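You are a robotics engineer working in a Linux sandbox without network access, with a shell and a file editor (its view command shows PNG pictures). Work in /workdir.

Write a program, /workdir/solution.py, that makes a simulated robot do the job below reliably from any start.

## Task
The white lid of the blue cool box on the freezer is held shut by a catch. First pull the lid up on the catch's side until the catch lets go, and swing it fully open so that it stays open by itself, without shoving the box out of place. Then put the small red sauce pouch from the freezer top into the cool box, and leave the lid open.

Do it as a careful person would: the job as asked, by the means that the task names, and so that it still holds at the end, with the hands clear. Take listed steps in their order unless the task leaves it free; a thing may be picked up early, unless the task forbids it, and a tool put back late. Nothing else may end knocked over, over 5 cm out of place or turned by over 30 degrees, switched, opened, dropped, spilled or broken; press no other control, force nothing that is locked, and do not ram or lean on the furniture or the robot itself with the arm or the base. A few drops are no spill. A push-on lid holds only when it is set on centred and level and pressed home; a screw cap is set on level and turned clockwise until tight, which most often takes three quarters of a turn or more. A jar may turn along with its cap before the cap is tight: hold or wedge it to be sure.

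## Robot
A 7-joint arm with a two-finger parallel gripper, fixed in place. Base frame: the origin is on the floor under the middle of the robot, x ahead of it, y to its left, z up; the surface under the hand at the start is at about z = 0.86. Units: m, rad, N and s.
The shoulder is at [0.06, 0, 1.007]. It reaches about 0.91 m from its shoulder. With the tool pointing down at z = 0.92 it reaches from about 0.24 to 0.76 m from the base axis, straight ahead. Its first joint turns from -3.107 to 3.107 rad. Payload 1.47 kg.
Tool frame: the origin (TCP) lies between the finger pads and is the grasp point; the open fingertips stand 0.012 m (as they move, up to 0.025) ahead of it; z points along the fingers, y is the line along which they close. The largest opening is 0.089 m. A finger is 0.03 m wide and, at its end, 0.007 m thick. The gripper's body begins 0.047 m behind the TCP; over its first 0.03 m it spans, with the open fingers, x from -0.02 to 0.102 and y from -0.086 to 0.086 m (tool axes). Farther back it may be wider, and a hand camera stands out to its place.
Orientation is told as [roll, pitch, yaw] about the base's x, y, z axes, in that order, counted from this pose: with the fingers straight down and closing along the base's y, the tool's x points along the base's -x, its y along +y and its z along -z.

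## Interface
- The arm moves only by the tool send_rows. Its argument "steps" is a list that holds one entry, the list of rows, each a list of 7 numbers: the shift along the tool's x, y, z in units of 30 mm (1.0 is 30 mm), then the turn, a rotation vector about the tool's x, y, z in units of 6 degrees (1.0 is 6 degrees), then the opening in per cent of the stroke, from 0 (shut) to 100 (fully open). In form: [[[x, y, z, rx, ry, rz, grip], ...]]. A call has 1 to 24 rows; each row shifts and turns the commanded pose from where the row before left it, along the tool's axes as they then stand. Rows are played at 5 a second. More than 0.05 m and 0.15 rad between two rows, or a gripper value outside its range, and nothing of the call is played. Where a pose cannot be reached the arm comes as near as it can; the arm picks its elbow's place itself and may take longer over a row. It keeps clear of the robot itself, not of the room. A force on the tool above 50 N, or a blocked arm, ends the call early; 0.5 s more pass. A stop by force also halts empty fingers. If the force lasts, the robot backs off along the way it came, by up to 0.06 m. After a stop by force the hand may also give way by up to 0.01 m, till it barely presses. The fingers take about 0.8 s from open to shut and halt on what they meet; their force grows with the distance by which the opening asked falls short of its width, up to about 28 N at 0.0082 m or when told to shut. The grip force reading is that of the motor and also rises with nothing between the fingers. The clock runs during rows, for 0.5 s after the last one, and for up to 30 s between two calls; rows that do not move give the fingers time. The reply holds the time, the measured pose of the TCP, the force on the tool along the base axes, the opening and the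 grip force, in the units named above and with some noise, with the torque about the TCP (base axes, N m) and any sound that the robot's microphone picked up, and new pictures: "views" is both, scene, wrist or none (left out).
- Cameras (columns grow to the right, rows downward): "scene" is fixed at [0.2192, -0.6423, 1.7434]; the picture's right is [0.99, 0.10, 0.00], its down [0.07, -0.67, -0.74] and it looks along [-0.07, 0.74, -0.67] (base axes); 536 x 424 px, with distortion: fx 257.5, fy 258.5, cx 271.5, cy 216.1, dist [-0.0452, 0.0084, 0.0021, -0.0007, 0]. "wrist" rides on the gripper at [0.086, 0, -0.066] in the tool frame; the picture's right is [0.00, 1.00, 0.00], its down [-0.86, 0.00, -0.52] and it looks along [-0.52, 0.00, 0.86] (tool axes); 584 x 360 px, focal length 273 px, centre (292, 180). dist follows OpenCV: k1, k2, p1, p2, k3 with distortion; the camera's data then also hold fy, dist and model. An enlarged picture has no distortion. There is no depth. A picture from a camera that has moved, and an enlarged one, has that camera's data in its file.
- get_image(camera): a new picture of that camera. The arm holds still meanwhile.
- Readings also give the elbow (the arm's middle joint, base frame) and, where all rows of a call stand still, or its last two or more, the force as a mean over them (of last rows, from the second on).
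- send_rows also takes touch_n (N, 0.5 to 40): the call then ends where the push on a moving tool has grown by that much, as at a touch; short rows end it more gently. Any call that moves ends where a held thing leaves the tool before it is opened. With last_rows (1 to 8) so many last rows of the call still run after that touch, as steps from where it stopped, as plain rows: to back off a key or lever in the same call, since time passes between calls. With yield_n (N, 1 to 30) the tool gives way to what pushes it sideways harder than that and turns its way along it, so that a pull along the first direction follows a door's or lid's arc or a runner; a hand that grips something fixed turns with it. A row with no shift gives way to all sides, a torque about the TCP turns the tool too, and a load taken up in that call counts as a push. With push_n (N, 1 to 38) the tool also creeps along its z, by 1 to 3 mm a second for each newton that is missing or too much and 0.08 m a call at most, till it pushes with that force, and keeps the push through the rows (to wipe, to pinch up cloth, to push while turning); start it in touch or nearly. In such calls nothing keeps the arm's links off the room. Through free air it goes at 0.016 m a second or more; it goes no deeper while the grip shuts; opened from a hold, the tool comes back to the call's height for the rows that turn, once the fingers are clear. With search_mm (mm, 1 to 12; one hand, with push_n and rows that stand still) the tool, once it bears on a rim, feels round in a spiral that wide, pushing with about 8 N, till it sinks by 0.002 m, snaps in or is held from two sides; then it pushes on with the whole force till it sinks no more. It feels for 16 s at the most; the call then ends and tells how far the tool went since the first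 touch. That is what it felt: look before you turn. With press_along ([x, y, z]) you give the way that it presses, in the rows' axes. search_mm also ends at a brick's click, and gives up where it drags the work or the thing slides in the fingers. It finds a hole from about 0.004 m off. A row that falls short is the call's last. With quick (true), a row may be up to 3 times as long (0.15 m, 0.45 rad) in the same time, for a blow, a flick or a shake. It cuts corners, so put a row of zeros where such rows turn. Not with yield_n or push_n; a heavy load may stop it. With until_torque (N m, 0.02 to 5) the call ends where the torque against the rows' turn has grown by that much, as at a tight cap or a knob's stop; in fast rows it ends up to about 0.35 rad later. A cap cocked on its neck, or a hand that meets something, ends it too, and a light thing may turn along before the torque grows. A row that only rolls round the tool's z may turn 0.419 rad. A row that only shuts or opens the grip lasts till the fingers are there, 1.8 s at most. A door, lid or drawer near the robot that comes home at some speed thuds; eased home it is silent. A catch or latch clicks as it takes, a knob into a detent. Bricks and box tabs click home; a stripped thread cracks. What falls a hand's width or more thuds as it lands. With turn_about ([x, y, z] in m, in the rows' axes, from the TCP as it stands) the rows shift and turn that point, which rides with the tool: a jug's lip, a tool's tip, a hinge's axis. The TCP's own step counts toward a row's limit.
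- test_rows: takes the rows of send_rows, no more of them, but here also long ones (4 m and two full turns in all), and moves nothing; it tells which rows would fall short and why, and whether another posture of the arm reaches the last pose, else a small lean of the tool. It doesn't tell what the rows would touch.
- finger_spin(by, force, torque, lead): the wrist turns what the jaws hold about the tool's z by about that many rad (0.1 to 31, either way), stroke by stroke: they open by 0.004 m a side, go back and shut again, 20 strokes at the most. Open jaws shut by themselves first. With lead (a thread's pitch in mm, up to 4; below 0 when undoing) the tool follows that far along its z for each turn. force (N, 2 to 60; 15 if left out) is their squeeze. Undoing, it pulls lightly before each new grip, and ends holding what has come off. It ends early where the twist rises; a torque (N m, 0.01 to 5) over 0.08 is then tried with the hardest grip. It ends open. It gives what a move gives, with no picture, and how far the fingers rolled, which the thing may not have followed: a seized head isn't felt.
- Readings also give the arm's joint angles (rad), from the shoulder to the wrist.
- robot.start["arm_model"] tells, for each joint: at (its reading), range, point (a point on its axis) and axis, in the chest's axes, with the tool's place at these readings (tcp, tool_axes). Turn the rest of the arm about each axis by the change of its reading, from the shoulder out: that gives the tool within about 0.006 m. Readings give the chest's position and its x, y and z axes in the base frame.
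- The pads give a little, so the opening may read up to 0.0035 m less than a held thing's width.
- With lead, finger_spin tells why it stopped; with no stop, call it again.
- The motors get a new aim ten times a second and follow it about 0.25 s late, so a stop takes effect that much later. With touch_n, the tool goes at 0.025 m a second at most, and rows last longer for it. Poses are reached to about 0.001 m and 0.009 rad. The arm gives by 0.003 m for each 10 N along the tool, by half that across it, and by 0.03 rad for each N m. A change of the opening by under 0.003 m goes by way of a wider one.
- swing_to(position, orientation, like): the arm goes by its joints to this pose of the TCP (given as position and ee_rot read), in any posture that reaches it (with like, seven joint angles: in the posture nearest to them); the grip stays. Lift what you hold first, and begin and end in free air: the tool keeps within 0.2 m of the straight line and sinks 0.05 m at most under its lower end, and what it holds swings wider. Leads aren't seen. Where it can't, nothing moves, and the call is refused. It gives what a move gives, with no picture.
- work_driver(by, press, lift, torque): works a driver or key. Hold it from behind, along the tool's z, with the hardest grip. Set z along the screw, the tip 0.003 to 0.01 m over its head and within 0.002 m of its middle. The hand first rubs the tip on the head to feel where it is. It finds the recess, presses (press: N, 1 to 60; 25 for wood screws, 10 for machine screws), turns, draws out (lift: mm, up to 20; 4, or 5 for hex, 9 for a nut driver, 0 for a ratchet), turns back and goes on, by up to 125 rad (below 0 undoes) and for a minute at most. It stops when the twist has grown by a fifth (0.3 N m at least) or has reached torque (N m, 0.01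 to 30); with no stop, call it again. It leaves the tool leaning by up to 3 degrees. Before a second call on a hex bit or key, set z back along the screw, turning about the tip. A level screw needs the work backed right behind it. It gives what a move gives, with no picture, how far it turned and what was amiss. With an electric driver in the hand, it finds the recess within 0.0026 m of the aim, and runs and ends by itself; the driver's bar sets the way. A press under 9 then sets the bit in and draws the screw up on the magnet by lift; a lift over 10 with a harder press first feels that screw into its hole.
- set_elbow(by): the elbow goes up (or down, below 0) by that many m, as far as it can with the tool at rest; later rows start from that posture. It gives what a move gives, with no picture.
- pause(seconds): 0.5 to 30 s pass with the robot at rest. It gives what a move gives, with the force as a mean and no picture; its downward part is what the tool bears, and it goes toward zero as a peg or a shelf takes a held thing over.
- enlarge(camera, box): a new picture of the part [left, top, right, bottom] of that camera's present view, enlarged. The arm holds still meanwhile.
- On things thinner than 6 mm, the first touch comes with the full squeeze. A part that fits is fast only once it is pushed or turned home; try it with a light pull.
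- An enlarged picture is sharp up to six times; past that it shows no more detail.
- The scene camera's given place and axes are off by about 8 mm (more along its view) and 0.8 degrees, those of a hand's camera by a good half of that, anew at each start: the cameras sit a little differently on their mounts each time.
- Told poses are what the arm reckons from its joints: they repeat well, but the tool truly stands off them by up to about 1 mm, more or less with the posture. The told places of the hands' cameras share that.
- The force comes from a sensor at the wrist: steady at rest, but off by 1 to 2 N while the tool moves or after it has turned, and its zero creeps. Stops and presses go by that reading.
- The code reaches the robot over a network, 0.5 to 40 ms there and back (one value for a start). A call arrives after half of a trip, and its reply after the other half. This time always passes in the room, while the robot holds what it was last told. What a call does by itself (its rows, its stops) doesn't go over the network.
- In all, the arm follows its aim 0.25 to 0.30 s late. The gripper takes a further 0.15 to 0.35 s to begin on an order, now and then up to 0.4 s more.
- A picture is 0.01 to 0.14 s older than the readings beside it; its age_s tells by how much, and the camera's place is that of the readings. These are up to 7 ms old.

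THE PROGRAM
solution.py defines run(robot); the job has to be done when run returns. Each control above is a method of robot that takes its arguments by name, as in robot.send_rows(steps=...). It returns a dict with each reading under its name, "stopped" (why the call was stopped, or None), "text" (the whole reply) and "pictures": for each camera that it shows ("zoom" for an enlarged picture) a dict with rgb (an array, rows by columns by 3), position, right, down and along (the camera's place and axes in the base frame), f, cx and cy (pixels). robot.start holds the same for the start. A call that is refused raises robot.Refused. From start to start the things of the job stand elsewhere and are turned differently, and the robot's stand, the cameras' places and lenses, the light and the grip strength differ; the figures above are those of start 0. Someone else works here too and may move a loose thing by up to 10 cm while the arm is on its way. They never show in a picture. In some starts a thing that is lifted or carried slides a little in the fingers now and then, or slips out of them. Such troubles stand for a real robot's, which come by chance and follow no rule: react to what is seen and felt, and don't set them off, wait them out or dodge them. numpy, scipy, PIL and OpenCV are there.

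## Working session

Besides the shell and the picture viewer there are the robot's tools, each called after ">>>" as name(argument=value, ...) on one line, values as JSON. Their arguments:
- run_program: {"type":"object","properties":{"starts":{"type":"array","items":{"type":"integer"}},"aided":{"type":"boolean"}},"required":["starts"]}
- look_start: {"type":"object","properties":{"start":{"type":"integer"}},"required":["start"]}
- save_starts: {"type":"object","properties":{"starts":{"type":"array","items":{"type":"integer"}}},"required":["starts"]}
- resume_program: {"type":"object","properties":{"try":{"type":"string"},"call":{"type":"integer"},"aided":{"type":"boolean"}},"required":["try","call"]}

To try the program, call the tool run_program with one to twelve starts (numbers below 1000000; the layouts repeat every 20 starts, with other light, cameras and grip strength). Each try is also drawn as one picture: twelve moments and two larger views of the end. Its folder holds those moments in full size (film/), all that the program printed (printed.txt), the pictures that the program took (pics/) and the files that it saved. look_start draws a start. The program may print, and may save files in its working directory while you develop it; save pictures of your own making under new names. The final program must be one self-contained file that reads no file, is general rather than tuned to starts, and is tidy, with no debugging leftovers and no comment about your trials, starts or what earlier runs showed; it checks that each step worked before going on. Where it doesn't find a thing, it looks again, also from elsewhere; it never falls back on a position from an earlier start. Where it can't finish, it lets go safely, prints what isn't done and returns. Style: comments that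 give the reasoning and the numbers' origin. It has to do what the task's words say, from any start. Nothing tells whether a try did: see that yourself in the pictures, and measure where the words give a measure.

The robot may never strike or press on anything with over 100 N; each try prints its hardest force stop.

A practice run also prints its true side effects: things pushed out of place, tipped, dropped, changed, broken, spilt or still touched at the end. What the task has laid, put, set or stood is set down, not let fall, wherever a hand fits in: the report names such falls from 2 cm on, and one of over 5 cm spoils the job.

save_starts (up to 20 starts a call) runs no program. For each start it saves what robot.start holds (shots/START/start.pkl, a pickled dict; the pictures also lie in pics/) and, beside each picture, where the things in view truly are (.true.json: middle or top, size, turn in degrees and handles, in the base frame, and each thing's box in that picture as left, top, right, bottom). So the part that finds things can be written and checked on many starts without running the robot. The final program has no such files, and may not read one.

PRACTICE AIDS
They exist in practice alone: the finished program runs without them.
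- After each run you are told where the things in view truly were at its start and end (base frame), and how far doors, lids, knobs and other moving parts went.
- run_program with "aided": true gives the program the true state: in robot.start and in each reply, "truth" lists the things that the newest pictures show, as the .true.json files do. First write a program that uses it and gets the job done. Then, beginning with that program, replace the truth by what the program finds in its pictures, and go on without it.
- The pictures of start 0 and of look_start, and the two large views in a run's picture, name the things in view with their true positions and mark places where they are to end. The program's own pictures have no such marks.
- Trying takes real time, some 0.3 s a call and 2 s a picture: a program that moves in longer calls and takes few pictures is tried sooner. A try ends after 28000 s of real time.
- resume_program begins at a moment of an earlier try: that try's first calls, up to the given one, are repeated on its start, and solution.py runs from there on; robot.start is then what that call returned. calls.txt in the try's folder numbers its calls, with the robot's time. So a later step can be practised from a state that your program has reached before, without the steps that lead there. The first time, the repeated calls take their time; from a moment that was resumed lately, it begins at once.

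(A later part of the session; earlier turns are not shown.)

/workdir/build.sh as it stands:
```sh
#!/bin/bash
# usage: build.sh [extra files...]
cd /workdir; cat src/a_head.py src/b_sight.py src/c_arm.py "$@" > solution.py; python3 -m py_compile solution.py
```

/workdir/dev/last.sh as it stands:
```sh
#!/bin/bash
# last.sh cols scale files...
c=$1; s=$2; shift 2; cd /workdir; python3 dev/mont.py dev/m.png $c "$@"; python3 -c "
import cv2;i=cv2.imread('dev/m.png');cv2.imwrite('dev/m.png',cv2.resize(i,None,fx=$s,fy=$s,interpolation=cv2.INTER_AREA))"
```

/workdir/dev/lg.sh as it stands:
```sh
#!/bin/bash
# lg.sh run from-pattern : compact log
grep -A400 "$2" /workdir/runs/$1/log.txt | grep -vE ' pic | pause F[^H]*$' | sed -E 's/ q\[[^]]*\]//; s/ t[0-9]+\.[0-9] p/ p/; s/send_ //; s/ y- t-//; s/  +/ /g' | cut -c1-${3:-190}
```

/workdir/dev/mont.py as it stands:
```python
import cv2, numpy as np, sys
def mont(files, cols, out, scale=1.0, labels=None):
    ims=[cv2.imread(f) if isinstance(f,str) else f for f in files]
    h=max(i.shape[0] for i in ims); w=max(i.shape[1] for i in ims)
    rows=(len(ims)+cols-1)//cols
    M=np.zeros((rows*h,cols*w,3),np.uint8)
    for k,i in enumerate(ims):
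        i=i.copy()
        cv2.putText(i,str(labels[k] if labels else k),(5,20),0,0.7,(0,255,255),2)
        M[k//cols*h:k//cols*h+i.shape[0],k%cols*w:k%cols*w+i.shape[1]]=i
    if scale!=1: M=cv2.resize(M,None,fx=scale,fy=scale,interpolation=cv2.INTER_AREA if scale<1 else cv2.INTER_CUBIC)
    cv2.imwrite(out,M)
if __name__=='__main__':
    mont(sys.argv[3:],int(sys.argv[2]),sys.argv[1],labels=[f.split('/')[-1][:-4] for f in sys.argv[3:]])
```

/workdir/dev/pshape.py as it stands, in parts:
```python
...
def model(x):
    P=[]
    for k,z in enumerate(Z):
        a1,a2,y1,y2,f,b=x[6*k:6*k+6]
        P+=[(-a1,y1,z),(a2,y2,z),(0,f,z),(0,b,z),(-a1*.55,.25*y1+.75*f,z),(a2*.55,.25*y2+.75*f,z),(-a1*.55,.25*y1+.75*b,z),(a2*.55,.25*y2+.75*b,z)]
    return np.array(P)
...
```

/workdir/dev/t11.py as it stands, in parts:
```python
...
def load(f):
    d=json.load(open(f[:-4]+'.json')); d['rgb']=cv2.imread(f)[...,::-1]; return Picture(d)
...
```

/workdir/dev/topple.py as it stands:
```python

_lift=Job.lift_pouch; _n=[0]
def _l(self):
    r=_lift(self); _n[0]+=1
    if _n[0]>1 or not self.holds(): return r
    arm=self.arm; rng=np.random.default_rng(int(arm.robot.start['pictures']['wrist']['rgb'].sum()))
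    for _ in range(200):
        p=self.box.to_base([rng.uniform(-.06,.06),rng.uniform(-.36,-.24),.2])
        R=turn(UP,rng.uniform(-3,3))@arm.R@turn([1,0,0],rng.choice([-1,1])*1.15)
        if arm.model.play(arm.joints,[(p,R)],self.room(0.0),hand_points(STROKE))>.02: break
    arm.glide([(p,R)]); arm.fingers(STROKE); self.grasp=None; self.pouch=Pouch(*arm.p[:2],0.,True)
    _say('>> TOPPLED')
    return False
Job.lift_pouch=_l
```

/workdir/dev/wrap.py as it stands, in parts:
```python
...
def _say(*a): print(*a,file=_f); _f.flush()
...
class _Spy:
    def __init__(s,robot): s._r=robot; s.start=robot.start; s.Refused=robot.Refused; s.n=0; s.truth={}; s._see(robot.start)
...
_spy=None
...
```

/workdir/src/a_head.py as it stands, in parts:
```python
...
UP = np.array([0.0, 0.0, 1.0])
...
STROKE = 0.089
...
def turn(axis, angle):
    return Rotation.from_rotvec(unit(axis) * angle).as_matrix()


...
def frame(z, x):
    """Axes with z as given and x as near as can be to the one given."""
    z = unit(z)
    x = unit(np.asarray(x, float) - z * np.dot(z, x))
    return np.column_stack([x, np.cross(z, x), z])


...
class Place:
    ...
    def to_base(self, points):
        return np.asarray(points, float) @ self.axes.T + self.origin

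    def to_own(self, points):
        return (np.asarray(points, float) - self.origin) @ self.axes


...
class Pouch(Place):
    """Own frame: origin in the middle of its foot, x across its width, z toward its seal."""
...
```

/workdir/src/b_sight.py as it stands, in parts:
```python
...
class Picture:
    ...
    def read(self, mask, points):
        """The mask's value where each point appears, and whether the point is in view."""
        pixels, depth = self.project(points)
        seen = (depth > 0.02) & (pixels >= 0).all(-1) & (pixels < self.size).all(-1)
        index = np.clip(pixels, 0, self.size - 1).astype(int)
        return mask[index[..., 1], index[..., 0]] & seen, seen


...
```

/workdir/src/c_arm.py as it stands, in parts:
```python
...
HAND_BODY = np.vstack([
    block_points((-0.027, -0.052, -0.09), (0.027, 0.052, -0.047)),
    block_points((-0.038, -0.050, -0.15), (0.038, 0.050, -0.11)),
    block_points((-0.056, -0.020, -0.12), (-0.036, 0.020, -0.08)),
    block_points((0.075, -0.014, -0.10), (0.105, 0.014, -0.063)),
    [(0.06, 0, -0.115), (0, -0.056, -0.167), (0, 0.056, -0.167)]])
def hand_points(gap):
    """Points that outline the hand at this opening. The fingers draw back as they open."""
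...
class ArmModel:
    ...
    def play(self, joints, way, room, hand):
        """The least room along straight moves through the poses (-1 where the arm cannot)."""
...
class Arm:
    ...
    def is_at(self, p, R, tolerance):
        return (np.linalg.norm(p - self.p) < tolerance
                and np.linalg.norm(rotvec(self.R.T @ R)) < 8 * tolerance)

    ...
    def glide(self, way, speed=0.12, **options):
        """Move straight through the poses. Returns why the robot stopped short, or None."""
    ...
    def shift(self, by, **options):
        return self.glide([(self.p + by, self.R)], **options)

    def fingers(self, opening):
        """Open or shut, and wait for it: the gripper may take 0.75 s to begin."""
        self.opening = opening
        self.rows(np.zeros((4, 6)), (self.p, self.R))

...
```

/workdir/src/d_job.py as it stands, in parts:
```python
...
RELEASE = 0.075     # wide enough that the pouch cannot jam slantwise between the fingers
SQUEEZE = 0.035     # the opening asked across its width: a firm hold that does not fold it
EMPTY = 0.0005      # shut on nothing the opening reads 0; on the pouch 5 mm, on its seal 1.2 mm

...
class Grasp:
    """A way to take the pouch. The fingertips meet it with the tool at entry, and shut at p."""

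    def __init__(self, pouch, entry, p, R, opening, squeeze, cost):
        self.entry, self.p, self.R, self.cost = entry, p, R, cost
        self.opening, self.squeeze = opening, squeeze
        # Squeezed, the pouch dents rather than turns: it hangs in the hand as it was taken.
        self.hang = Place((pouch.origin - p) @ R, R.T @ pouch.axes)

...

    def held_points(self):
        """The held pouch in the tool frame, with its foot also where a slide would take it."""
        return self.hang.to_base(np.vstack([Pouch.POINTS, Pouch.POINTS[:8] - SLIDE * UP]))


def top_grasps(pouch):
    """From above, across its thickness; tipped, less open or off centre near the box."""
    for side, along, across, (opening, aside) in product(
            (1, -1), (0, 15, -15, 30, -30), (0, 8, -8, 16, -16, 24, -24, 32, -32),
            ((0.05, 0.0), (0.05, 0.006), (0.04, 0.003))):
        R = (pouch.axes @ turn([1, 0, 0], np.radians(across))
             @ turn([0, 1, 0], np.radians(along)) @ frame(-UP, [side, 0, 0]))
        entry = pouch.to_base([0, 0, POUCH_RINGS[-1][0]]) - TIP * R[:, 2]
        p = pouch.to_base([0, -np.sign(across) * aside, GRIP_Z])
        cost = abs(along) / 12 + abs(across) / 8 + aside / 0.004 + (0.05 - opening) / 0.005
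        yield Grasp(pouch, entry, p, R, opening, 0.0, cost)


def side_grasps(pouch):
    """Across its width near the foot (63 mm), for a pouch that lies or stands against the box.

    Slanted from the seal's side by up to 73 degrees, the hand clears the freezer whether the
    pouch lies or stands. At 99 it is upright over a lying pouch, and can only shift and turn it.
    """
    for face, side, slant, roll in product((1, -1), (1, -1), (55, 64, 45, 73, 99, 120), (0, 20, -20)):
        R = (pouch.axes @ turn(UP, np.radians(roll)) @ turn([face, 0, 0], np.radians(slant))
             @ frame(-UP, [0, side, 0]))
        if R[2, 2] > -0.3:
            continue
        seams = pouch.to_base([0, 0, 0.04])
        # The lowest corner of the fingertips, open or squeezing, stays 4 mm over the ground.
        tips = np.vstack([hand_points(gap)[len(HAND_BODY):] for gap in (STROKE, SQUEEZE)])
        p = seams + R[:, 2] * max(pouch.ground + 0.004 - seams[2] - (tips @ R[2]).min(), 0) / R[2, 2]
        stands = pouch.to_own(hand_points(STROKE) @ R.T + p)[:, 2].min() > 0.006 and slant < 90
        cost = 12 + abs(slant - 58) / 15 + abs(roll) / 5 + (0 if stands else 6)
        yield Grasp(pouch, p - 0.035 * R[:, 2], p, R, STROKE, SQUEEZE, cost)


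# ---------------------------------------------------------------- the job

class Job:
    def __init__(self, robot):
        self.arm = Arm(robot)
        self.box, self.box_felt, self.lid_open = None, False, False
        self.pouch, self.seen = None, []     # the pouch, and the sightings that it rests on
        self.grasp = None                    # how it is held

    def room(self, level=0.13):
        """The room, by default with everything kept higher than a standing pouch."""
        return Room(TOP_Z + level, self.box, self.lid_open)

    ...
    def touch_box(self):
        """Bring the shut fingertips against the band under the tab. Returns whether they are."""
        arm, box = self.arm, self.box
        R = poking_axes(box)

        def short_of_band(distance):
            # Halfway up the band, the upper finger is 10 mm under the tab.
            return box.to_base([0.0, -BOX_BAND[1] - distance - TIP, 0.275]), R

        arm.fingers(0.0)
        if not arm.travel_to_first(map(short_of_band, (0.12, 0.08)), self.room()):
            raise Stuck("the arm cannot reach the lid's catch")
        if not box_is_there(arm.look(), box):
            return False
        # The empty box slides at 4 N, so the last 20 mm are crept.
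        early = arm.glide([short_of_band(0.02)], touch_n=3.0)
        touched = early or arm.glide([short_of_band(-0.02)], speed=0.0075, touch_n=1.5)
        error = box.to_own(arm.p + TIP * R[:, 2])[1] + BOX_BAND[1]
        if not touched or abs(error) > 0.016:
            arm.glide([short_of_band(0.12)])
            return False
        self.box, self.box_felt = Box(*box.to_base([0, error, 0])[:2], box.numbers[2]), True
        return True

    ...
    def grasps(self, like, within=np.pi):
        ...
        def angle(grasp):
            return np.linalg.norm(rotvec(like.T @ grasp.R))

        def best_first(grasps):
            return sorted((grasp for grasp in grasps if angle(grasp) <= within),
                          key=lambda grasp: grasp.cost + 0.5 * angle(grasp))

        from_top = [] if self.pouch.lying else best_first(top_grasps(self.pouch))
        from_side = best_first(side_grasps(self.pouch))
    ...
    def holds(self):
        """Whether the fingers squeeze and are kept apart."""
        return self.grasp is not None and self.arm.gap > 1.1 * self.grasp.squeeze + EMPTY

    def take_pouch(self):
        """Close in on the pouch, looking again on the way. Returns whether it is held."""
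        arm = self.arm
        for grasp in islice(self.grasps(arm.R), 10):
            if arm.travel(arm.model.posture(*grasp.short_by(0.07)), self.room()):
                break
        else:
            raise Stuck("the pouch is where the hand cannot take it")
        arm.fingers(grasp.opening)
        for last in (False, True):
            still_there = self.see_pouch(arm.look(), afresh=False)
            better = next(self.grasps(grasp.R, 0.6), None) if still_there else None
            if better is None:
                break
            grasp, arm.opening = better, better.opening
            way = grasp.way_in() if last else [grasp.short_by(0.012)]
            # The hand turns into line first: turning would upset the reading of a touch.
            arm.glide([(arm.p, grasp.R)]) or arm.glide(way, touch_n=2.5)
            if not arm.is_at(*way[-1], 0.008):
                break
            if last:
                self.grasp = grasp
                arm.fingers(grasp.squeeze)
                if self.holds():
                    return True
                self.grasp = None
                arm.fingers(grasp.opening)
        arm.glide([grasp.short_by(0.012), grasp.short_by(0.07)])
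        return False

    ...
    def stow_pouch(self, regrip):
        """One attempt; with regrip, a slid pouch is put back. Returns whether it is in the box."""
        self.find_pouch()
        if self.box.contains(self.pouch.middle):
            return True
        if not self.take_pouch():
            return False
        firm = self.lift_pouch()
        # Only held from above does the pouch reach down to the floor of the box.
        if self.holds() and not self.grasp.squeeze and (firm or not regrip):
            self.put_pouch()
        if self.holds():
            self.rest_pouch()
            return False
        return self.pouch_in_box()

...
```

```bash
cd /workdir && ls runs/016_start70/pics | grep png | head -60; sed -n 1,200p runs/016_start62/log.txt | cut -c1-200 | sed -n 60,130p
```

```text
000_scene.png
000_wrist.png
004_wrist.png
005_scene.png
015_wrist.png
021_wrist.png
043_wrist.png
050_wrist.png
055_wrist.png
060_wrist.png
074_wrist.png
082_wrist.png
091_wrist.png
096_wrist.png
101_wrist.png
118_wrist.png
126_wrist.png
132_wrist.png
136_wrist.png
152_wrist.png
160_wrist.png
166_wrist.png
170_wrist.png
186_wrist.png
194_wrist.png
199_wrist.png
203_wrist.png
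219_wrist.png
226_wrist.png
232_wrist.png
236_wrist.png
251_wrist.png
259_wrist.png
264_wrist.png
268_wrist.png
284_wrist.png
291_wrist.png
296_wrist.png
301_wrist.png
316_wrist.png
323_wrist.png
328_wrist.png
333_wrist.png
348_wrist.png
355_wrist.png
360_wrist.png
364_wrist.png
379_wrist.png
 #40 swing t66.1 p[ 0.324 -0.442  1.197] F[1.7, -0.4, -0.3] gap 0.0888 q[-1.2, -0.0, 0.1, 1.5, 0.0, 1.4, 0.0] pouch [0.3, -0.424, 0.92] y171.0 t0
 #41 pause F[1.41, -0.19, 0.14] pouch [0.3, -0.424, 0.92] y171.0 t0
 #42 pic wrist pouch [0.3, -0.424, 0.92] y171.0 t0
>> fit_pouch (0.1s) [ 0.301 -0.426] -6.7 ERR [ 0.7 -1.8  2.3] miss [[-3, 1]]
>> find_pouch (0.1s) None
 #43 swing t68.5 p[ 0.314 -0.438  1.134] F[2.0, -0.4, -0.3] gap 0.0888 q[-1.1, 0.0, 0.1, 1.6, 0.0, 1.4, -0.5] pouch [0.3, -0.424, 0.92] y171.0 t0
 #44 swing t69.8 p[ 0.301 -0.425  1.073] F[2.1, 0.2, -0.8] gap 0.0888 q[-1.1, 0.0, 0.1, 1.7, -0.0, 1.4, -0.9] pouch [0.3, -0.424, 0.92] y171.0 t0
 #45 send_ t71.7 p[ 0.301 -0.426  1.073] F[2.0, 0.0, -0.6] gap 0.0496 q[-1.1, 0.0, 0.1, 1.7, -0.0, 1.4, -0.9] pouch [0.3, -0.424, 0.92] y171.0 t0
 #46 pause F[2.05, -0.06, -0.47] pouch [0.3, -0.424, 0.92] y171.0 t0
 #47 pic wrist pouch [0.3, -0.424, 0.92] y171.0 t0
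>> fit_pouch (0.1s) [ 0.302 -0.425] 174.0 ERR [ 1.7 -1.1  3. ] miss [[-3, 1], [-2, 1]]
 #48 send_ t73.6 p[ 0.301 -0.426  1.073] F[2.1, -0.1, -0.4] gap 0.0496 q[-1.1, 0.0, 0.1, 1.7, -0.0, 1.4, -1.0] pouch [0.3, -0.424, 0.92] y171.0 t0
 #49 send_ t76.4 p[ 0.302 -0.425  1.015] F[0.0, 0.0, 0.0] gap 0.0496 q[-1.1, 0.0, 0.1, 1.9, -0.0, 1.2, -0.9] pouch [0.3, -0.424, 0.92] y171.0 t0
 #50 pause F[-0.23, -0.04, -0.13] pouch [0.3, -0.424, 0.92] y171.0 t0
 #51 pic wrist pouch [0.3, -0.424, 0.92] y171.0 t0
>> fit_pouch (0.1s) [ 0.302 -0.425] -5.0 ERR [ 2.2 -0.9  4. ] miss [[-3, 1], [-3, 1], [-2, 1]]
 #52 send_ t78.3 p[ 0.302 -0.425  1.015] F[-0.3, -0.1, 0.0] gap 0.0496 q[-1.1, 0.0, 0.1, 1.9, -0.0, 1.2, -1.0] pouch [0.3, -0.424, 0.92] y171.0 t0
 #53 send_ t81.8 p[ 0.302 -0.425  0.943] F[0.6, -0.1, 0.0] gap 0.0496 q[-1.1, 0.1, 0.1, 2.0, -0.0, 1.0, -1.0] pouch [0.3, -0.424, 0.92] y171.0 t0
 #54 send_ t84.1 p[ 0.302 -0.425  0.943] F[0.4, -0.1, -0.1] gap 0.0067 q[-1.1, 0.1, 0.1, 2.0, -0.0, 1.0, -1.0] pouch [0.3, -0.425, 0.921] y- t- INHAND [-2.  0. 22.]
>> take_pouch (0.4s) True
 #55 send_ t85.4 p[ 0.302 -0.425  1.04 ] F[0.5, -0.4, -1.2] gap 0.0063 q[-1.1, 0.0, 0.0, 1.8, -0.0, 1.3, -1.0] pouch [0.301, -0.424, 1.018] y- t- INHAND [-2. -0. 22.]
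>> carry (0.0s) True
>> lift_pouch (0.0s) True
 #56 send_ t88.4 p[ 0.328 -0.386  1.061] F[-1.7, -0.2, -1.6] gap 0.0057 q[-1.4, 0.3, -0.1, 1.6, 0.9, 1.9, -0.7] pouch [0.341, -0.372, 1.05] y- t- INHAND [-2.  2. 22.]
 #57 send_ t90.8 p[ 0.329 -0.386  1.06 ] F[-1.3, 0.0, -0.1] gap 0.0888 q[-1.4, 0.3, -0.1, 1.6, 0.9, 1.9, -0.7] pouch [0.416, -0.36, 0.874] y- t-
>> TOPPLED
 #58 swing t92.1 p[ 0.26  -0.288  1.261] F[-1.1, 0.1, -0.1] gap 0.0888 q[-1.4, -0.0, -0.2, 1.6, 1.0, 2.3, -0.4] pouch [0.416, -0.36, 0.874] y- t-
 #59 swing t94.2 p[ 0.411 -0.254  1.202] F[-0.4, 0.0, 0.3] gap 0.0888 q[-1.1, 0.1, 0.1, 1.4, 0.5, 1.9, -0.2] pouch [0.416, -0.36, 0.874] y- t-
 #60 swing t95.8 p[ 0.58  -0.143  1.245] F[0.2, -0.2, 0.3] gap 0.0888 q[-0.3, 0.2, 0.0, 1.1, -0.0, 1.6, 0.0] pouch [0.416, -0.36, 0.874] y- t-
 #61 pause F[0.06, 0.11, 0.37] pouch [0.416, -0.36, 0.874] y- t-
 #62 pic wrist pouch [0.416, -0.36, 0.874] y- t-
>> pouch_in_box (0.1s) False
>> stow_pouch (0.7s) False
 #63 send_ t98.2 p[ 0.579 -0.143  1.245] F[0.0, 0.2, 0.3] gap 0.0888 q[-0.3, 0.2, 0.0, 1.1, -0.0, 1.6, 0.0] pouch [0.416, -0.36, 0.874] y- t-
 #64 swing t99.5 p[ 0.469 -0.242  1.225] F[0.2, 0.0, -0.6] gap 0.0888 q[-0.8, 0.2, -0.0, 1.2, 0.5, 1.9, -0.5] pouch [0.416, -0.36, 0.874] y- t-
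 #65 swing t101.7 p[ 0.351 -0.3    1.276] F[-0.8, -0.5, -0.2] gap 0.0888 q[-1.3, 0.2, -0.0, 1.2, 0.9, 2.2, -1.1] pouch [0.416, -0.36, 0.874] y- t-
 #66 swing t103.0 p[ 0.199 -0.326  1.362] F[-1.2, -0.6, 0.4] gap 0.0888 q[-1.7, 0.2, -0.1, 1.3, 1.4, 2.5, -1.6] pouch [0.416, -0.36, 0.874] y- t-
 #67 swing t104.0 p[ 0.219 -0.372  1.261] F[-1.3, -0.5, -0.4] gap 0.0888 q[-1.7, 0.2, -0.1, 1.4, 1.2, 2.3, -1.9] pouch [0.416, -0.36, 0.874] y- t-
 #68 pause F[-1.67, -0.53, -0.08] pouch [0.416, -0.36, 0.874] y- t-
 #69 pic wrist pouch [0.416, -0.36, 0.874] y- t-
>> rim_shows (0.0s) True
>> fit_box (0.0s) [ 0.519 -0.126] 315.7 ERR [-0.1  1.7  0.7] share 1.00 n=1
>> box_is_there (0.0s) True
>> study_box (0.1s) 
>> open_lid (0.1s) 
>> fit_pouch (0.1s) [ 0.415 -0.361] 121.5 err [-1. -1.] LYING miss [[-6, -3]]
 #70 send_ t106.5 p[ 0.219 -0.372  1.261] F[-1.8, -0.4, 0.0] gap 0.0888 q[-1.7, 0.2, -0.1, 1.4, 1.2, 2.3, -1.9] pouch [0.416, -0.36, 0.874] y- t-
 #71 swing t107.9 p[ 0.303 -0.375  1.173] F[-0.8, -0.7, -0.4] gap 0.0888 q[-1.4, 0.2, -0.0, 1.5, 0.8, 2.0, -1.3] pouch [0.416, -0.36, 0.874] y- t-
 #72 swing t110.1 p[ 0.361 -0.385  1.129] F[-0.1, -0.1, 0.2] gap 0.0888 q[-1.2, 0.1, 0.0, 1.5, 0.4, 1.6, -0.6] pouch [0.416, -0.36, 0.874] y- t-
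 #73 swing t111.6 p[ 0.443 -0.39   1.152] F[0.8, -0.2, -0.3] gap 0.0888 q[-0.9, 0.0, 0.2, 1.5, -0.0, 1.3, 0.0] pouch [0.416, -0.36, 0.874] y- t-
 #74 pause F[0.29, -0.17, 0.36] pouch [0.416, -0.36, 0.874] y- t-
 #75 pic wrist pouch [0.416, -0.36, 0.874] y- t-
>> fit_pouch (0.0s) [ 0.414 -0.358] 298.0 err [-2.  2.] LYING miss [[-5, -1]]
>> find_pouch (0.1s) None
 #76 swing t114.8 p[ 0.398 -0.39   1.04 ] F[-0.9, 0.1, 0.9] gap 0.0888 q[-1.0, 0.1, 0.0, 1.8, 0.4, 1.3, 0.5] pouch [0.416, -0.36, 0.874] y- t-
 #77 swing t116.1 p[ 0.352 -0.391  0.968] F[-1.5, 0.9, 1.1] gap 0.0888 q[-1.1, 0.1, -0.1, 2.0, 0.8, 1.3, 1.0] pouch [0.416, -0.36, 0.874] y- t-
 #78 send_ t117.4 p[ 0.353 -0.391  0.968] F[-1.5, 0.9, 1.3] gap 0.0888 q[-1.1, 0.1, -0.1, 2.0, 0.8, 1.3, 1.0] pouch [0.416, -0.36, 0.874] y- t-
 #79 pause F[-1.46, 0.65, 1.39] pouch [0.416, -0.36, 0.874] y- t-
 #80 pic wrist pouch [0.416, -0.36, 0.874] y- t-
>> fit_pouch (0.1s) [ 0.413 -0.36 ] 123.4 err [-3. -0.] LYING miss [[-6, 0], [-7, -3]]
 #81 send_ t119.9 p[ 0.353 -0.391  0.968] F[-1.4, 0.5, 1.3] gap 0.0888 q[-1.0, 0.1, -0.1, 2.0, 0.4, 1.2, 1.3] pouch [0.416, -0.36, 0.874] y- t-
 #82 send_ t122.2 p[ 0.378 -0.384  0.936] F[-0.6, 0.1, -0.4] gap 0.0888 q[-1.0, 0.1, -0.0, 2.0, 0.4, 1.1, 1.3] pouch [0.416, -0.36, 0.874] y- t-
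 #83 pause F[-0.35, 0.01, -0.42] pouch [0.416, -0.36, 0.874] y- t-
 #84 pic wrist pouch [0.416, -0.36, 0.874] y- t-
>> fit_pouch (0.1s) [ 0.412 -0.361] 122.4 err [-4. -1.] LYING miss [[-6, 0], [-6, -3], [-7, -3]]
 #85 send_ t124.7 p[ 0.378 -0.384  0.936] F[0.0, -0.2, -0.2] gap 0.0888 q[-0.8, 0.1, -0.0, 2.0, 0.0, 1.0, 1.7] pouch [0.416, -0.36, 0.874] y- t-
 #86 send_ t127.5 p[ 0.396 -0.371  0.901] F[-0.7, 0.9, 0.0] gap 0.0888 q[-0.9, 0.2, 0.1, 2.0, -0.0, 0.9, 1.7] pouch [0.416, -0.36, 0.874] y- t- STOP stopped in row 4: the force on the tool changed by 
 #87 send_ t129.0 p[ 0.396 -0.372  0.993] F[-0.3, -0.3, -0.2] gap 0.0888 q[-0.9, 0.1, 0.1, 1.9, -0.0, 1.2, 1.8] pouch [0.416, -0.36, 0.874] y- t-
>> take_pouch (0.3s) False
>> stow_pouch (0.4s) False
 #88 send_ t130.4 p[ 0.396 -0.372  0.993] F[-0.4, -0.4, -0.1] gap 0.0888 q[-0.9, 0.1, 0.1, 1.9, -0.0, 1.2, 1.8] pouch [0.416, -0.36, 0.874] y- t-
```

```bash
cd /workdir && ls runs/016_start62/pics | grep png | head -20; grep -n "stopped in row" runs/016_start62/log.txt | cut -c1-220 | head; sed -n 84,92p runs/016_start62/calls.txt | cut -c1-300; grep -n "the force on the tool changed" -r runs/016_start62/printed.txt | head -3
```

```text
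000_scene.png
000_wrist.png
004_wrist.png
005_scene.png
017_wrist.png
023_wrist.png
045_wrist.png
052_wrist.png
058_wrist.png
063_wrist.png
077_wrist.png
085_wrist.png
092_wrist.png
098_wrist.png
103_wrist.png
117_wrist.png
124_wrist.png
131_wrist.png
135_wrist.png
144_wrist.png
33: #22 send_ t34.4 p[ 0.412 -0.235  1.135] F[-0.1, -0.2, -0.1] gap 0.0000 q[-1.3, 0.0, 0.1, 2.1, 1.3, 1.9, -0.6] pouch [0.3, -0.424, 0.92] y171.0 t0 STOP stopped in row 15: the force on the tool changed by as much 
126: #86 send_ t127.5 p[ 0.396 -0.371  0.901] F[-0.7, 0.9, 0.0] gap 0.0888 q[-0.9, 0.2, 0.1, 2.0, -0.0, 0.9, 1.7] pouch [0.416, -0.36, 0.874] y- t- STOP stopped in row 4: the force on the tool changed by as much a
166: #114 send_ t161.1 p[ 0.401 -0.367  0.902] F[-1.0, 0.9, 0.6] gap 0.0888 q[-1.0, 0.2, 0.1, 2.0, -0.0, 0.9, -1.4] pouch [0.416, -0.36, 0.874] y- t- STOP stopped in row 3: the force on the tool changed by as much a
202: #138 send_ t189.3 p[ 0.4   -0.367  0.902] F[-1.2, 1.4, 0.2] gap 0.0888 q[-0.8, 0.2, 0.0, 2.0, -0.0, 0.9, -1.4] pouch [0.416, -0.36, 0.874] y- t- STOP stopped in row 3: the force on the tool changed by as much a
237: #161 send_ t218.4 p[ 0.396 -0.372  0.902] F[0.3, 0.4, 0.4] gap 0.0888 q[-0.9, 0.2, 0.1, 2.0, -0.0, 0.9, 1.7] pouch [0.416, -0.36, 0.874] y- t- STOP stopped in row 4: the force on the tool changed by as much a
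276: #188 send_ t251.7 p[ 0.395 -0.372  0.901] F[-1.2, 1.0, 0.3] gap 0.0888 q[-0.8, 0.2, 0.0, 2.0, 0.0, 0.9, 1.7] pouch [0.416, -0.36, 0.874] y- t- STOP stopped in row 4: the force on the tool changed by as much a
315: #215 send_ t285.1 p[ 0.396 -0.371  0.902] F[-0.8, 0.6, 0.3] gap 0.0888 q[-0.9, 0.2, 0.1, 2.0, -0.0, 0.9, 1.8] pouch [0.416, -0.36, 0.874] y- t- STOP stopped in row 4: the force on the tool changed by as much a
354: #242 send_ t318.4 p[ 0.396 -0.371  0.902] F[-1.0, 0.6, 0.9] gap 0.0888 q[-0.9, 0.2, 0.1, 2.0, -0.0, 0.9, 1.8] pouch [0.416, -0.36, 0.874] y- t- STOP stopped in row 4: the force on the tool changed by as much a
394: #270 send_ t351.5 p[ 0.401 -0.368  0.903] F[-0.4, 0.5, 0.3] gap 0.0888 q[-0.8, 0.2, -0.0, 2.0, -0.0, 0.9, -1.4] pouch [0.416, -0.36, 0.874] y- t- STOP stopped in row 3: the force on the tool changed by as much a
430: #294 send_ t379.1 p[ 0.401 -0.368  0.903] F[-0.3, -0.3, 0.1] gap 0.0888 q[-0.8, 0.2, -0.0, 2.0, 0.0, 0.9, -1.4] pouch [0.416, -0.36, 0.874] y- t- STOP stopped in row 3: the force on the tool changed by as much a
84 124.7 s send_rows
85 127.5 s send_rows
86 129.0 s send_rows
87 130.4 s send_rows
88 131.8 s swing_to
89 133.2 s swing_to
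90 134.6 s swing_to
91 136.0 s swing_to
92 137.4 s swing_to
```

```bash
cd /workdir && dev/last.sh 2 1.0 runs/016_start62/pics/{085,092,098,103}_wrist.png
```

```text
(no output)
```

View /workdir/dev/m.png

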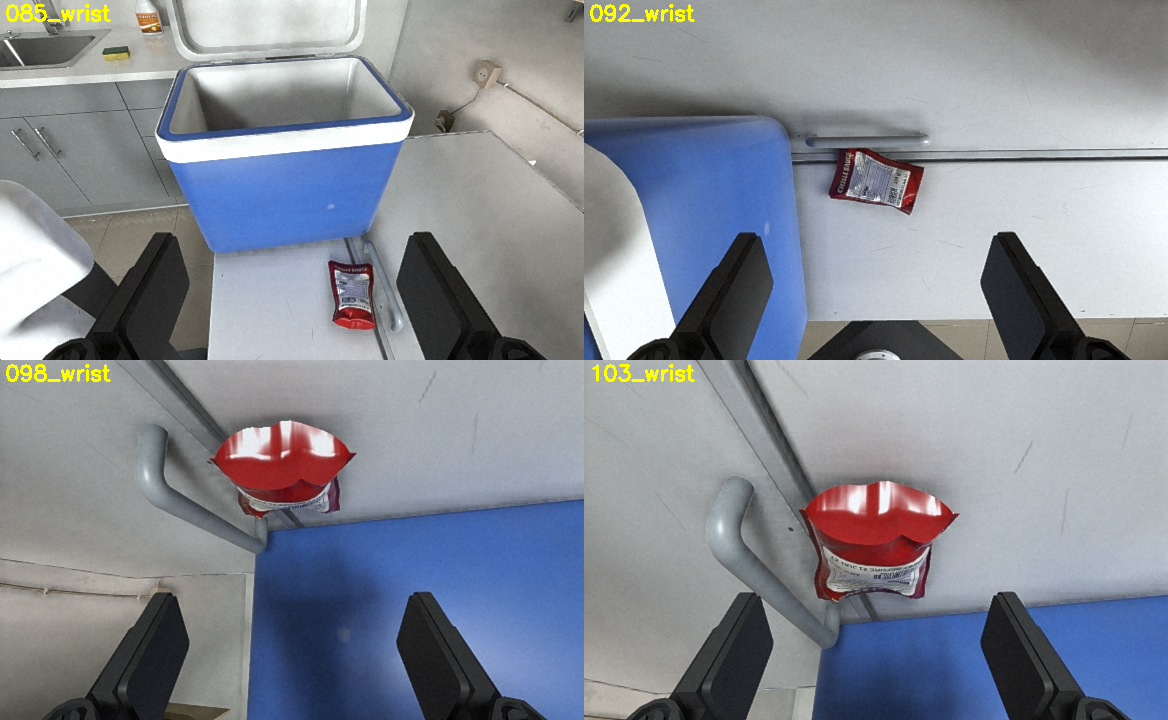

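```bash
cd /workdir && ls shots | head -30 && python3 - <<'E'
import pickle,glob,json,numpy as np,cv2
print(glob.glob('shots/0/*'), glob.glob('shots/0/pics/*'))
t=json.load(open(glob.glob('shots/0/pics/*scene.true.json')[0]))
print(json.dumps(t)[:2500])
E
```

```text
0
1
10
11
12
13
14
15
16
17
18
19
2
3
4
5
6
7
8
9
['shots/0/start.pkl', 'shots/0/pics'] ['shots/0/pics/000_wrist.true.json', 'shots/0/pics/000_scene.png', 'shots/0/pics/000_wrist.json', 'shots/0/pics/000_scene.json', 'shots/0/pics/000_scene.true.json', 'shots/0/pics/000_wrist.png']
{"time_s": 0.0, "things": [{"name": "cool box lid", "centre": [0.506, 0.277, 1.187], "handles": [[0.506, 0.141, 1.157]], "moves": "turns", "axis": [-1.0, 0.0, -0.01], "pivot": [0.506, 0.408, 1.151], "now": -0.0, "shut_open": [0.0, 105.0], "box": [315, 151, 419, 198]}, {"name": "small chilli sauce pouch", "centre": [0.522, 0.095, 0.92], "size": [0.083, 0.039, 0.12], "yaw": -163.0, "tilt": 0, "foot_top_z": [0.86, 0.98], "box": [349, 238, 373, 261]}, {"name": "cool box", "centre": [0.508, 0.278, 1.005], "size": [0.37, 0.256, 0.288], "yaw": 0.0, "tilt": 1, "foot_top_z": [0.86, 1.151], "box": [311, 189, 415, 248]}]}
```

```bash
cd /workdir && dev/last.sh 3 0.8 runs/016_start70/pics/{082,091,096,101,118,126}_wrist.png; sed -n 110,135p runs/016_start70/log.txt | cut -c1-200
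```

```text
>> find_pouch (0.1s) None
 #74 swing t113.3 p[0.43  0.045 1.069] F[0.1, 0.2, 0.3] gap 0.0888 q[0.1, -0.3, 0.0, 2.1, 0.1, 1.4, 1.1] pouch [0.385, 0.094, 0.873] y- t-
 #75 swing t114.8 p[0.427 0.069 0.995] F[-0.7, 0.3, -0.1] gap 0.0888 q[0.0, -0.1, 0.1, 2.0, 0.1, 1.5, 1.8] pouch [0.385, 0.094, 0.873] y- t-
 #76 send_ t116.1 p[0.427 0.069 0.995] F[-0.9, -0.1, 0.0] gap 0.0888 q[0.0, -0.1, 0.1, 2.0, 0.1, 1.5, 1.8] pouch [0.385, 0.094, 0.873] y- t-
 #77 pause F[-0.9, 0.08, -0.05] pouch [0.385, 0.094, 0.873] y- t-
 #78 pic wrist pouch [0.385, 0.094, 0.873] y- t-
>> fit_pouch (0.1s) [0.385 0.092] 178.6 err [ 0. -2.] LYING miss [[-4, -2], [-5, -2]]
 #79 send_ t118.0 p[0.427 0.069 0.995] F[-0.9, 0.0, -0.1] gap 0.0888 q[0.0, -0.1, 0.1, 2.0, 0.1, 1.5, 1.8] pouch [0.385, 0.094, 0.873] y- t-
 #80 send_ t120.8 p[0.408 0.07  0.941] F[0.1, 0.1, -0.1] gap 0.0888 q[0.0, -0.1, 0.1, 2.2, 0.1, 1.4, 1.8] pouch [0.385, 0.094, 0.873] y- t-
 #81 pause F[0.04, 0.04, -0.07] pouch [0.385, 0.094, 0.873] y- t-
 #82 pic wrist pouch [0.385, 0.094, 0.873] y- t-
>> fit_pouch (0.1s) [0.386 0.092] 178.8 err [ 1. -2.] LYING miss [[-4, -2], [-4, -2], [-5, -1]]
 #83 send_ t122.7 p[0.408 0.07  0.941] F[0.0, 0.1, 0.1] gap 0.0888 q[0.1, -0.1, 0.1, 2.2, 0.1, 1.4, 1.8] pouch [0.385, 0.094, 0.873] y- t-
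 #84 send_ t125.1 p[0.393 0.072 0.896] F[0.0, -0.2, -0.3] gap 0.0888 q[0.1, -0.1, 0.1, 2.3, 0.1, 1.2, 1.8] pouch [0.385, 0.094, 0.873] y- t-
 #85 send_ t128.5 p[0.393 0.071 0.897] F[0.1, 0.2, 2.1] gap 0.0364 q[0.1, -0.1, 0.1, 2.3, 0.1, 1.3, 1.8] pouch [0.383, 0.093, 0.874] y- t- INHAND [-21.   3.  25.]
 #86 send_ t130.7 p[0.392 0.071 0.896] F[0.2, 0.0, 0.0] gap 0.0883 q[0.1, -0.1, 0.1, 2.3, 0.1, 1.2, 1.8] pouch [0.382, 0.093, 0.873] y- t-
 #87 send_ t132.2 p[0.428 0.07  0.996] F[0.0, -0.1, 0.0] gap 0.0883 q[0.0, -0.1, 0.1, 2.0, 0.1, 1.5, 1.8] pouch [0.382, 0.093, 0.873] y- t-
>> take_pouch (0.3s) False
>> stow_pouch (0.4s) False
 #88 send_ t133.5 p[0.428 0.07  0.995] F[0.0, -0.2, -0.3] gap 0.0883 q[0.0, -0.1, 0.1, 2.0, 0.1, 1.5, 1.8] pouch [0.382, 0.093, 0.873] y- t-
 #89 swing t135.0 p[0.426 0.051 1.019] F[0.6, 0.6, 0.8] gap 0.0883 q[-0.0, -0.0, -0.0, 1.9, 0.3, 1.7, 1.2] pouch [0.382, 0.093, 0.873] y- t-
 #90 swing t136.4 p[0.429 0.032 1.053] F[1.1, 1.2, 1.6] gap 0.0883 q[-0.1, -0.0, -0.1, 1.9, 0.4, 1.8, 0.6] pouch [0.382, 0.093, 0.873] y- t-
 #91 swing t137.8 p[0.435 0.008 1.097] F[1.6, 1.7, 1.8] gap 0.0883 q[-0.2, -0.0, -0.2, 1.8, 0.6, 1.9, -0.1] pouch [0.382, 0.093, 0.873] y- t-
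 #92 swing t139.2 p[ 0.439 -0.024  1.148] F[2.3, 1.0, 2.0] gap 0.0883 q[-0.3, 0.0, -0.3, 1.7, 0.8, 2.0, -0.7] pouch [0.382, 0.093, 0.873] y- t-
 #93 swing t140.7 p[ 0.434 -0.064  1.204] F[2.5, 0.6, 1.5] gap 0.0883 q[-0.4, 0.0, -0.4, 1.7, 1.0, 2.2, -1.3] pouch [0.382, 0.093, 0.873] y- t-
 #94 swing t142.1 p[ 0.416 -0.109  1.262] F[2.0, -1.2, 0.1] gap 0.0883 q[-0.8, 0.0, -0.1, 1.6, 1.2, 2.3, -1.9] pouch [0.382, 0.093, 0.873] y- t-
```

View /workdir/dev/m.png

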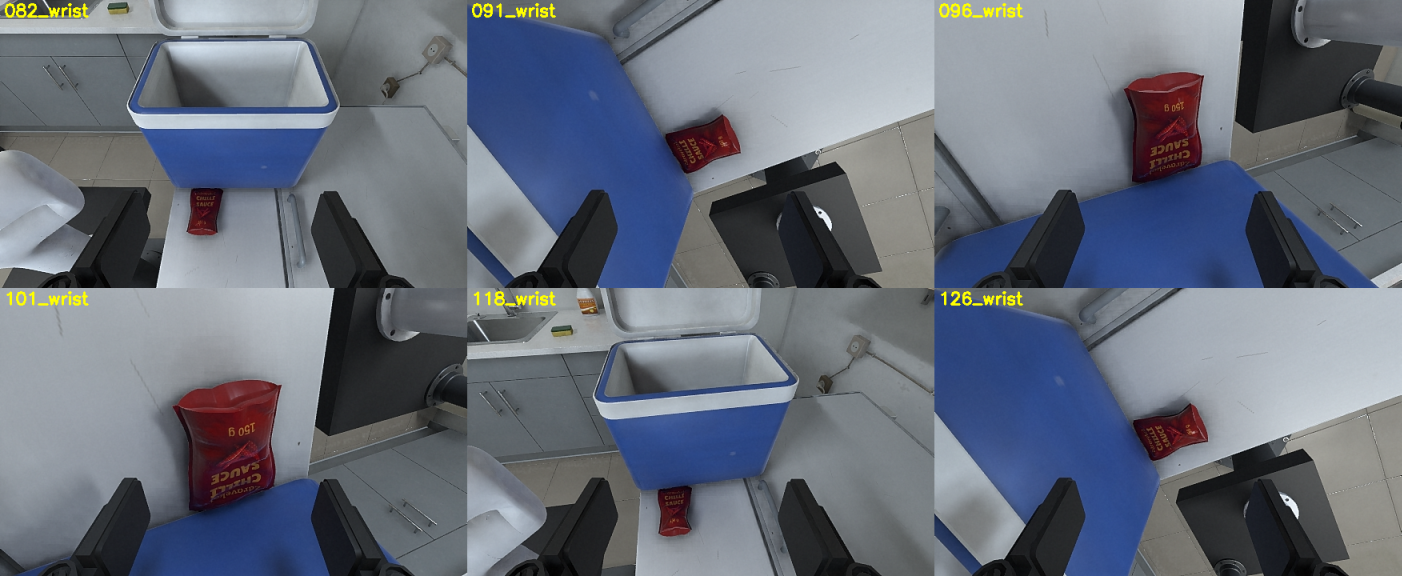

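```bash
cd /workdir && cp -r src src_bak16 && python3 - <<'E'
import re
s=open('src/d_job.py').read()
def rep(a,b):
    global s
    assert s.count(a)==1,(s.count(a),a)
    s=s.replace(a,b)
rep('''SQUEEZE = 0.035     # the opening asked across its width: a firm hold that does not fold it
''','')
rep('''    def __init__(self, pouch, entry, p, R, opening, squeeze, cost):
        self.entry, self.p, self.R, self.cost = entry, p, R, cost
        self.opening, self.squeeze = opening, squeeze
''','''    def __init__(self, pouch, entry, p, R, opening, cost, from_top):
        self.entry, self.p, self.R = entry, p, R
        self.opening, self.cost, self.from_top = opening, cost, from_top
        self.pads = p + np.outer([1, -1], R[:, 1]) * opening / 2
''')
rep('''    def held_points(self):''','''    def is_like(self, other):
        """Whether each open pad comes within 5 mm of one of the other's."""
        return np.linalg.norm(self.pads[:, None] - other.pads, axis=2).min(1).max() < 0.005

    def held_points(self):''')
rep("yield Grasp(pouch, entry, p, R, opening, 0.0, cost)","yield Grasp(pouch, entry, p, R, opening, cost, from_top=True)")
a=s.index("    for face, side, slant, roll in product(")
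b=s.index("# ---------------------------------------------------------------- the job")
s=s[:a]+'''    seams = pouch.to_base([0, 0, 0.04])
    tips = np.vstack([hand_points(gap)[len(HAND_BODY):] for gap in (STROKE, 0.02)])
    for face, side, slant, roll in product((1, -1), (1, -1), (55, 64, 45, 73, 99, 120),
                                           (0, 20, -20)):
        R = (pouch.axes @ turn(UP, np.radians(roll)) @ turn([face, 0, 0], np.radians(slant))
             @ frame(-UP, [0, side, 0]))
        if R[2, 2] > -0.3:
            continue
        # The lowest corner of the fingertips, open or squeezing, stays 4 mm over the ground.
        too_low = pouch.ground + 0.004 - seams[2] - (tips @ R[2]).min()
        p = seams + R[:, 2] * max(too_low, 0) / R[2, 2]
        stands = slant < 90 and pouch.to_own(hand_points(STROKE) @ R.T + p)[:, 2].min() > 0.006
        cost = abs(slant - 58) / 15 + abs(roll) / 5 + (0 if stands else 6)
        for opening, tight in ((STROKE, 0), (RELEASE, 2)):
            yield Grasp(pouch, p - 0.035 * R[:, 2], p, R, opening, cost + tight, from_top=False)


'''+s[b:]
rep('''        self.grasp = None                    # how it is held
''','''        self.grasp = None                    # how it is held
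        self.blocked = []                    # low grasps in which a finger met something
''')
rep('''        def best_first(grasps):
            return sorted((grasp for grasp in grasps if angle(grasp) <= within),
                          key=lambda grasp: grasp.cost + 0.5 * angle(grasp))
''','''        def best_first(grasps):
            grasps = [grasp for grasp in grasps
                      if angle(grasp) <= within and not any(map(grasp.is_like, self.blocked))]
            return sorted(grasps, key=lambda grasp: grasp.cost + 0.5 * angle(grasp))
''')
rep('''        """Whether the fingers squeeze and are kept apart."""
        return self.grasp is not None and self.arm.gap > 1.1 * self.grasp.squeeze + EMPTY
''','''        """Whether the fingers are told to shut and are kept apart."""
        return self.grasp is not None and self.arm.gap > EMPTY
''')
rep('''            arm.glide([(arm.p, grasp.R)]) or arm.glide(way, touch_n=2.5)
            if not arm.is_at(*way[-1], 0.008):
                break
''','''            if not arm.glide([(arm.p, grasp.R)]):
                arm.glide(way, touch_n=2.5)
            if not arm.is_at(*way[-1], 0.008):
                if not grasp.from_top:      # that low, the freezer's handle can be in the way
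                    self.blocked.append(grasp)
                break
''')
rep("arm.fingers(grasp.squeeze)","arm.fingers(0.0)")
rep("if self.holds() and not self.grasp.squeeze and (firm or not regrip):","if self.holds() and self.grasp.from_top and (firm or not regrip):")
open('src/d_job.py','w').write(s)
E
./build.sh src/d_job.py dev/wrap.py dev/topple.py && python3 -c "import solution"
```

```text
(no output)
```

>>> run_program(starts=[70,62], aided=true)

```text
start 70: the program ran to its end; ended at 158 s after 105 calls; force stops 0; side effects: none; picture: runs/017_start70/film.png
truly, at the start (base frame, m): cool box lid middle [0.456, 0.277, 1.187], turned to -0.0 degrees (shut 0.0, open 105.0); small chilli sauce pouch middle [0.474, -0.259, 0.92], turned -60.0 degrees; cool box middle [0.458, 0.278, 1.005], turned 0.0 degrees
truly, at the end (base frame, m): cool box lid middle [0.455, 0.475, 1.268], turned to 105.0 degrees (shut 0.0, open 105.0); small chilli sauce pouch middle [0.439, 0.282, 0.947]; cool box middle [0.458, 0.277, 1.005], turned 0.0 degrees
truly, parts that move: cool box lid turns from 0 (shut) to 105 (open) degrees: -0 at the start, -0 to 105 on the way, 105 at the end; cool box handle turns from -96 (shut) to 96 (open) degrees: -96 at the start, -96 to -96 on the way, -96 at the end; left carton flap turns from 0 (shut) to 190 (open) degrees: 234.1 at the start, 234.1 to 234.1 on the way, 234.1 at the end; front carton flap turns from 0 (shut) to 190 (open) degrees: 255.9 at the start, 255.9 to 255.9 on the way, 255.9 at the end

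start 62: the program ran to its end; ended at 168 s after 110 calls; force stops 0; side effects: none; picture: runs/017_start62/film.png
truly, at the start (base frame, m): cool box lid middle [0.518, -0.127, 1.187], turned to -0.0 degrees (shut 0.0, open 105.0); small chilli sauce pouch middle [0.3, -0.424, 0.92], turned 171.0 degrees; cool box middle [0.52, -0.127, 1.005], turned -45.0 degrees; cool box handle middle [0.613, -0.029, 1.085], turned to -96.0 degrees (shut -96.0, open 96.0)
truly, at the end (base frame, m): cool box lid middle [0.658, 0.014, 1.268], turned to 105.0 degrees (shut 0.0, open 105.0); small chilli sauce pouch middle [0.513, -0.109, 0.947]; cool box middle [0.519, -0.128, 1.005], turned -45.0 degrees
truly, parts that move: cool box lid turns from 0 (shut) to 105 (open) degrees: -0 at the start, -0 to 105 on the way, 105 at the end; cool box handle turns from -96 (shut) to 96 (open) degrees: -96 at the start, -96 to -96 on the way, -96 at the end; left carton flap turns from 0 (shut) to 190 (open) degrees: 234.1 at the start, 234.1 to 234.1 on the way, 234.1 at the end; left freezer lid turns from 0 (shut) to 56 (open) degrees: -0 at the start, -0 to -0 on the way, -0 at the end
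```

```bash
cd /workdir && cat dev/sum.py; python3 dev/sum.py 017; dev/lg.sh 017_start70 'TOPPLED' 150 | head -5; grep -B4 TOPPLED runs/017_start70/log.txt | cut -c1-200
```

```text
# compact summary of the logs of a run: python3 dev/sum.py 013
import sys,glob,re,numpy as np
for d in sorted(glob.glob('/workdir/runs/%s_*'%sys.argv[1]),key=lambda d:int(d.split('start')[1].split('_')[0])):
    try: L=open(d+'/log.txt').read().splitlines()
    except FileNotFoundError: continue
    steps=[];last=None;notes=[];hand=None
    for l in L:
        m=re.match(r'>> (\w+) \(\S+\) ?(.*)',l)
        if m and (m[1]!='touch_box' or 'ERR' in l or '[' in l) and m[1] in('touch_box','lift_lid','find_pouch','take_pouch','rest_pouch','put_pouch','pouch_in_box','set_down','lift_pouch'):
            steps.append({'lift_pouch':'raise'}.get(m[1],m[1].split('_')[0])+('!' if (m[1] in('take_pouch','lift_pouch') and m[2]=='False') else '='+m[2][0] if m[1]=='pouch_in_box' else ''))
        m=re.search(r'#(\d+).* pouch \[(.*?)\] y(\S+) t(\S+)',l)
        if m and 'INHAND' not in l:
            p=np.array(eval(m[2]))
            if last is not None and np.linalg.norm(p-last)>0.008: notes.append('#%s pouch->%s t%s'%(m[1],p,m[4]))
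            last=p; hand=None
        m=re.search(r'#(\d+).*INHAND \[(.*?)\]',l)
        if m:
            h=np.array(m[2].split(),float); last=None
            if hand is None or np.linalg.norm(h-hand)>6: notes.append('#%s hand%s'%(m[1],h.astype(int).tolist())); hand=h
        m=re.search(r'#(\d+).*(STOP.*|REFUSED.*)',l)
        if m and 'changed by as much' not in l and 'force on the tool' not in l: notes.append('#%s %s'%(m[1],m[2][:70]))
        m=re.search(r'#(\d+).*HEARD (.*?)( STOP|$)',l)
        if m and 'click' not in m[2]: notes.append('#%s heard %s'%(m[1],m[2][:40]))
    print(d.split('/')[-1],' '.join(steps),'|','; '.join(notes))
017_start62 touch lift find take raise pouch=F find take raise set put pouch=T | #11 REFUSED it found no way there; nothing moved; #54 hand[-2, 0, 22]; #86 hand[-2, 1, 23]; #91 hand[-1, 0, 22]; #93 hand[-1, -1, 22]
017_start70 touch lift find take raise pouch=F find take raise set put pouch=T | #50 hand[0, -1, 22]; #82 hand[2, 1, 22]; #87 hand[2, 0, 22]; #89 hand[3, 1, 23]
>> TOPPLED
 #54 swing p[0.352 0.012 1.16 ] F[1.4, 1.7, 1.9] gap 0.0888 pouch [0.402, 0.044, 0.92]
 #55 swing p[0.455 0.104 1.156] F[0.5, 1.1, 1.5] gap 0.0888 pouch [0.402, 0.044, 0.92]
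 #56 swing p[0.51 0.314 1.246] F[0.5, -0.4, -0.3] gap 0.0888 pouch [0.402, 0.044, 0.92]
>> pouch_in_box (0.1s) False
>> carry (0.0s) True
>> lift_pouch (0.0s) True
 #52 send_ t83.5 p[0.402 0.015 1.06 ] F[1.2, 1.7, 0.9] gap 0.0064 q[-0.4, -0.0, -0.1, 2.1, 0.8, 1.9, -0.8] pouch [0.399, 0.033, 1.049] y- t- INHAND [ 1.  3. 22.]
 #53 send_ t86.1 p[0.402 0.015 1.06 ] F[1.3, 1.5, 2.2] gap 0.0888 q[-0.4, -0.0, -0.1, 2.1, 0.8, 1.9, -0.8] pouch [0.402, 0.044, 0.92] y- t-
>> TOPPLED
```

```bash
cd /workdir && cat > dev/topple.py <<'E'

_lift=Job.lift_pouch; _n=[0]
def _l(self):
    r=_lift(self)
    if _n[0]>2 or not self.holds(): return r
    _n[0]+=1
    arm=self.arm; rng=np.random.default_rng(int(arm.robot.start['pictures']['wrist']['rgb'].sum())+_n[0])
    for _ in range(400):
        p=self.box.to_base([rng.uniform(-.08,.03),rng.uniform(-.38,-.26),.17])
        R=turn(UP,rng.uniform(-3,3))@arm.R@turn([1,0,0],rng.choice([-1,1])*1.5)
        if arm.model.play(arm.joints,[(p,R)],self.room(0.0),hand_points(STROKE))>.02: break
    else: return r
    arm.glide([(p,R)]); arm.fingers(STROKE); self.grasp=None; self.pouch=Pouch(*arm.p[:2],0.,True)
    arm.shift(.05*UP)
    if _spy.truth[_PO]['centre'][2]<.9: _n[0]=9
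    _say('>> TOPPLED',_n[0])
    return False
Job.lift_pouch=_l
E
./build.sh src/d_job.py dev/wrap.py dev/topple.py && python3 -c "import solution"
```

```text
(no output)
```

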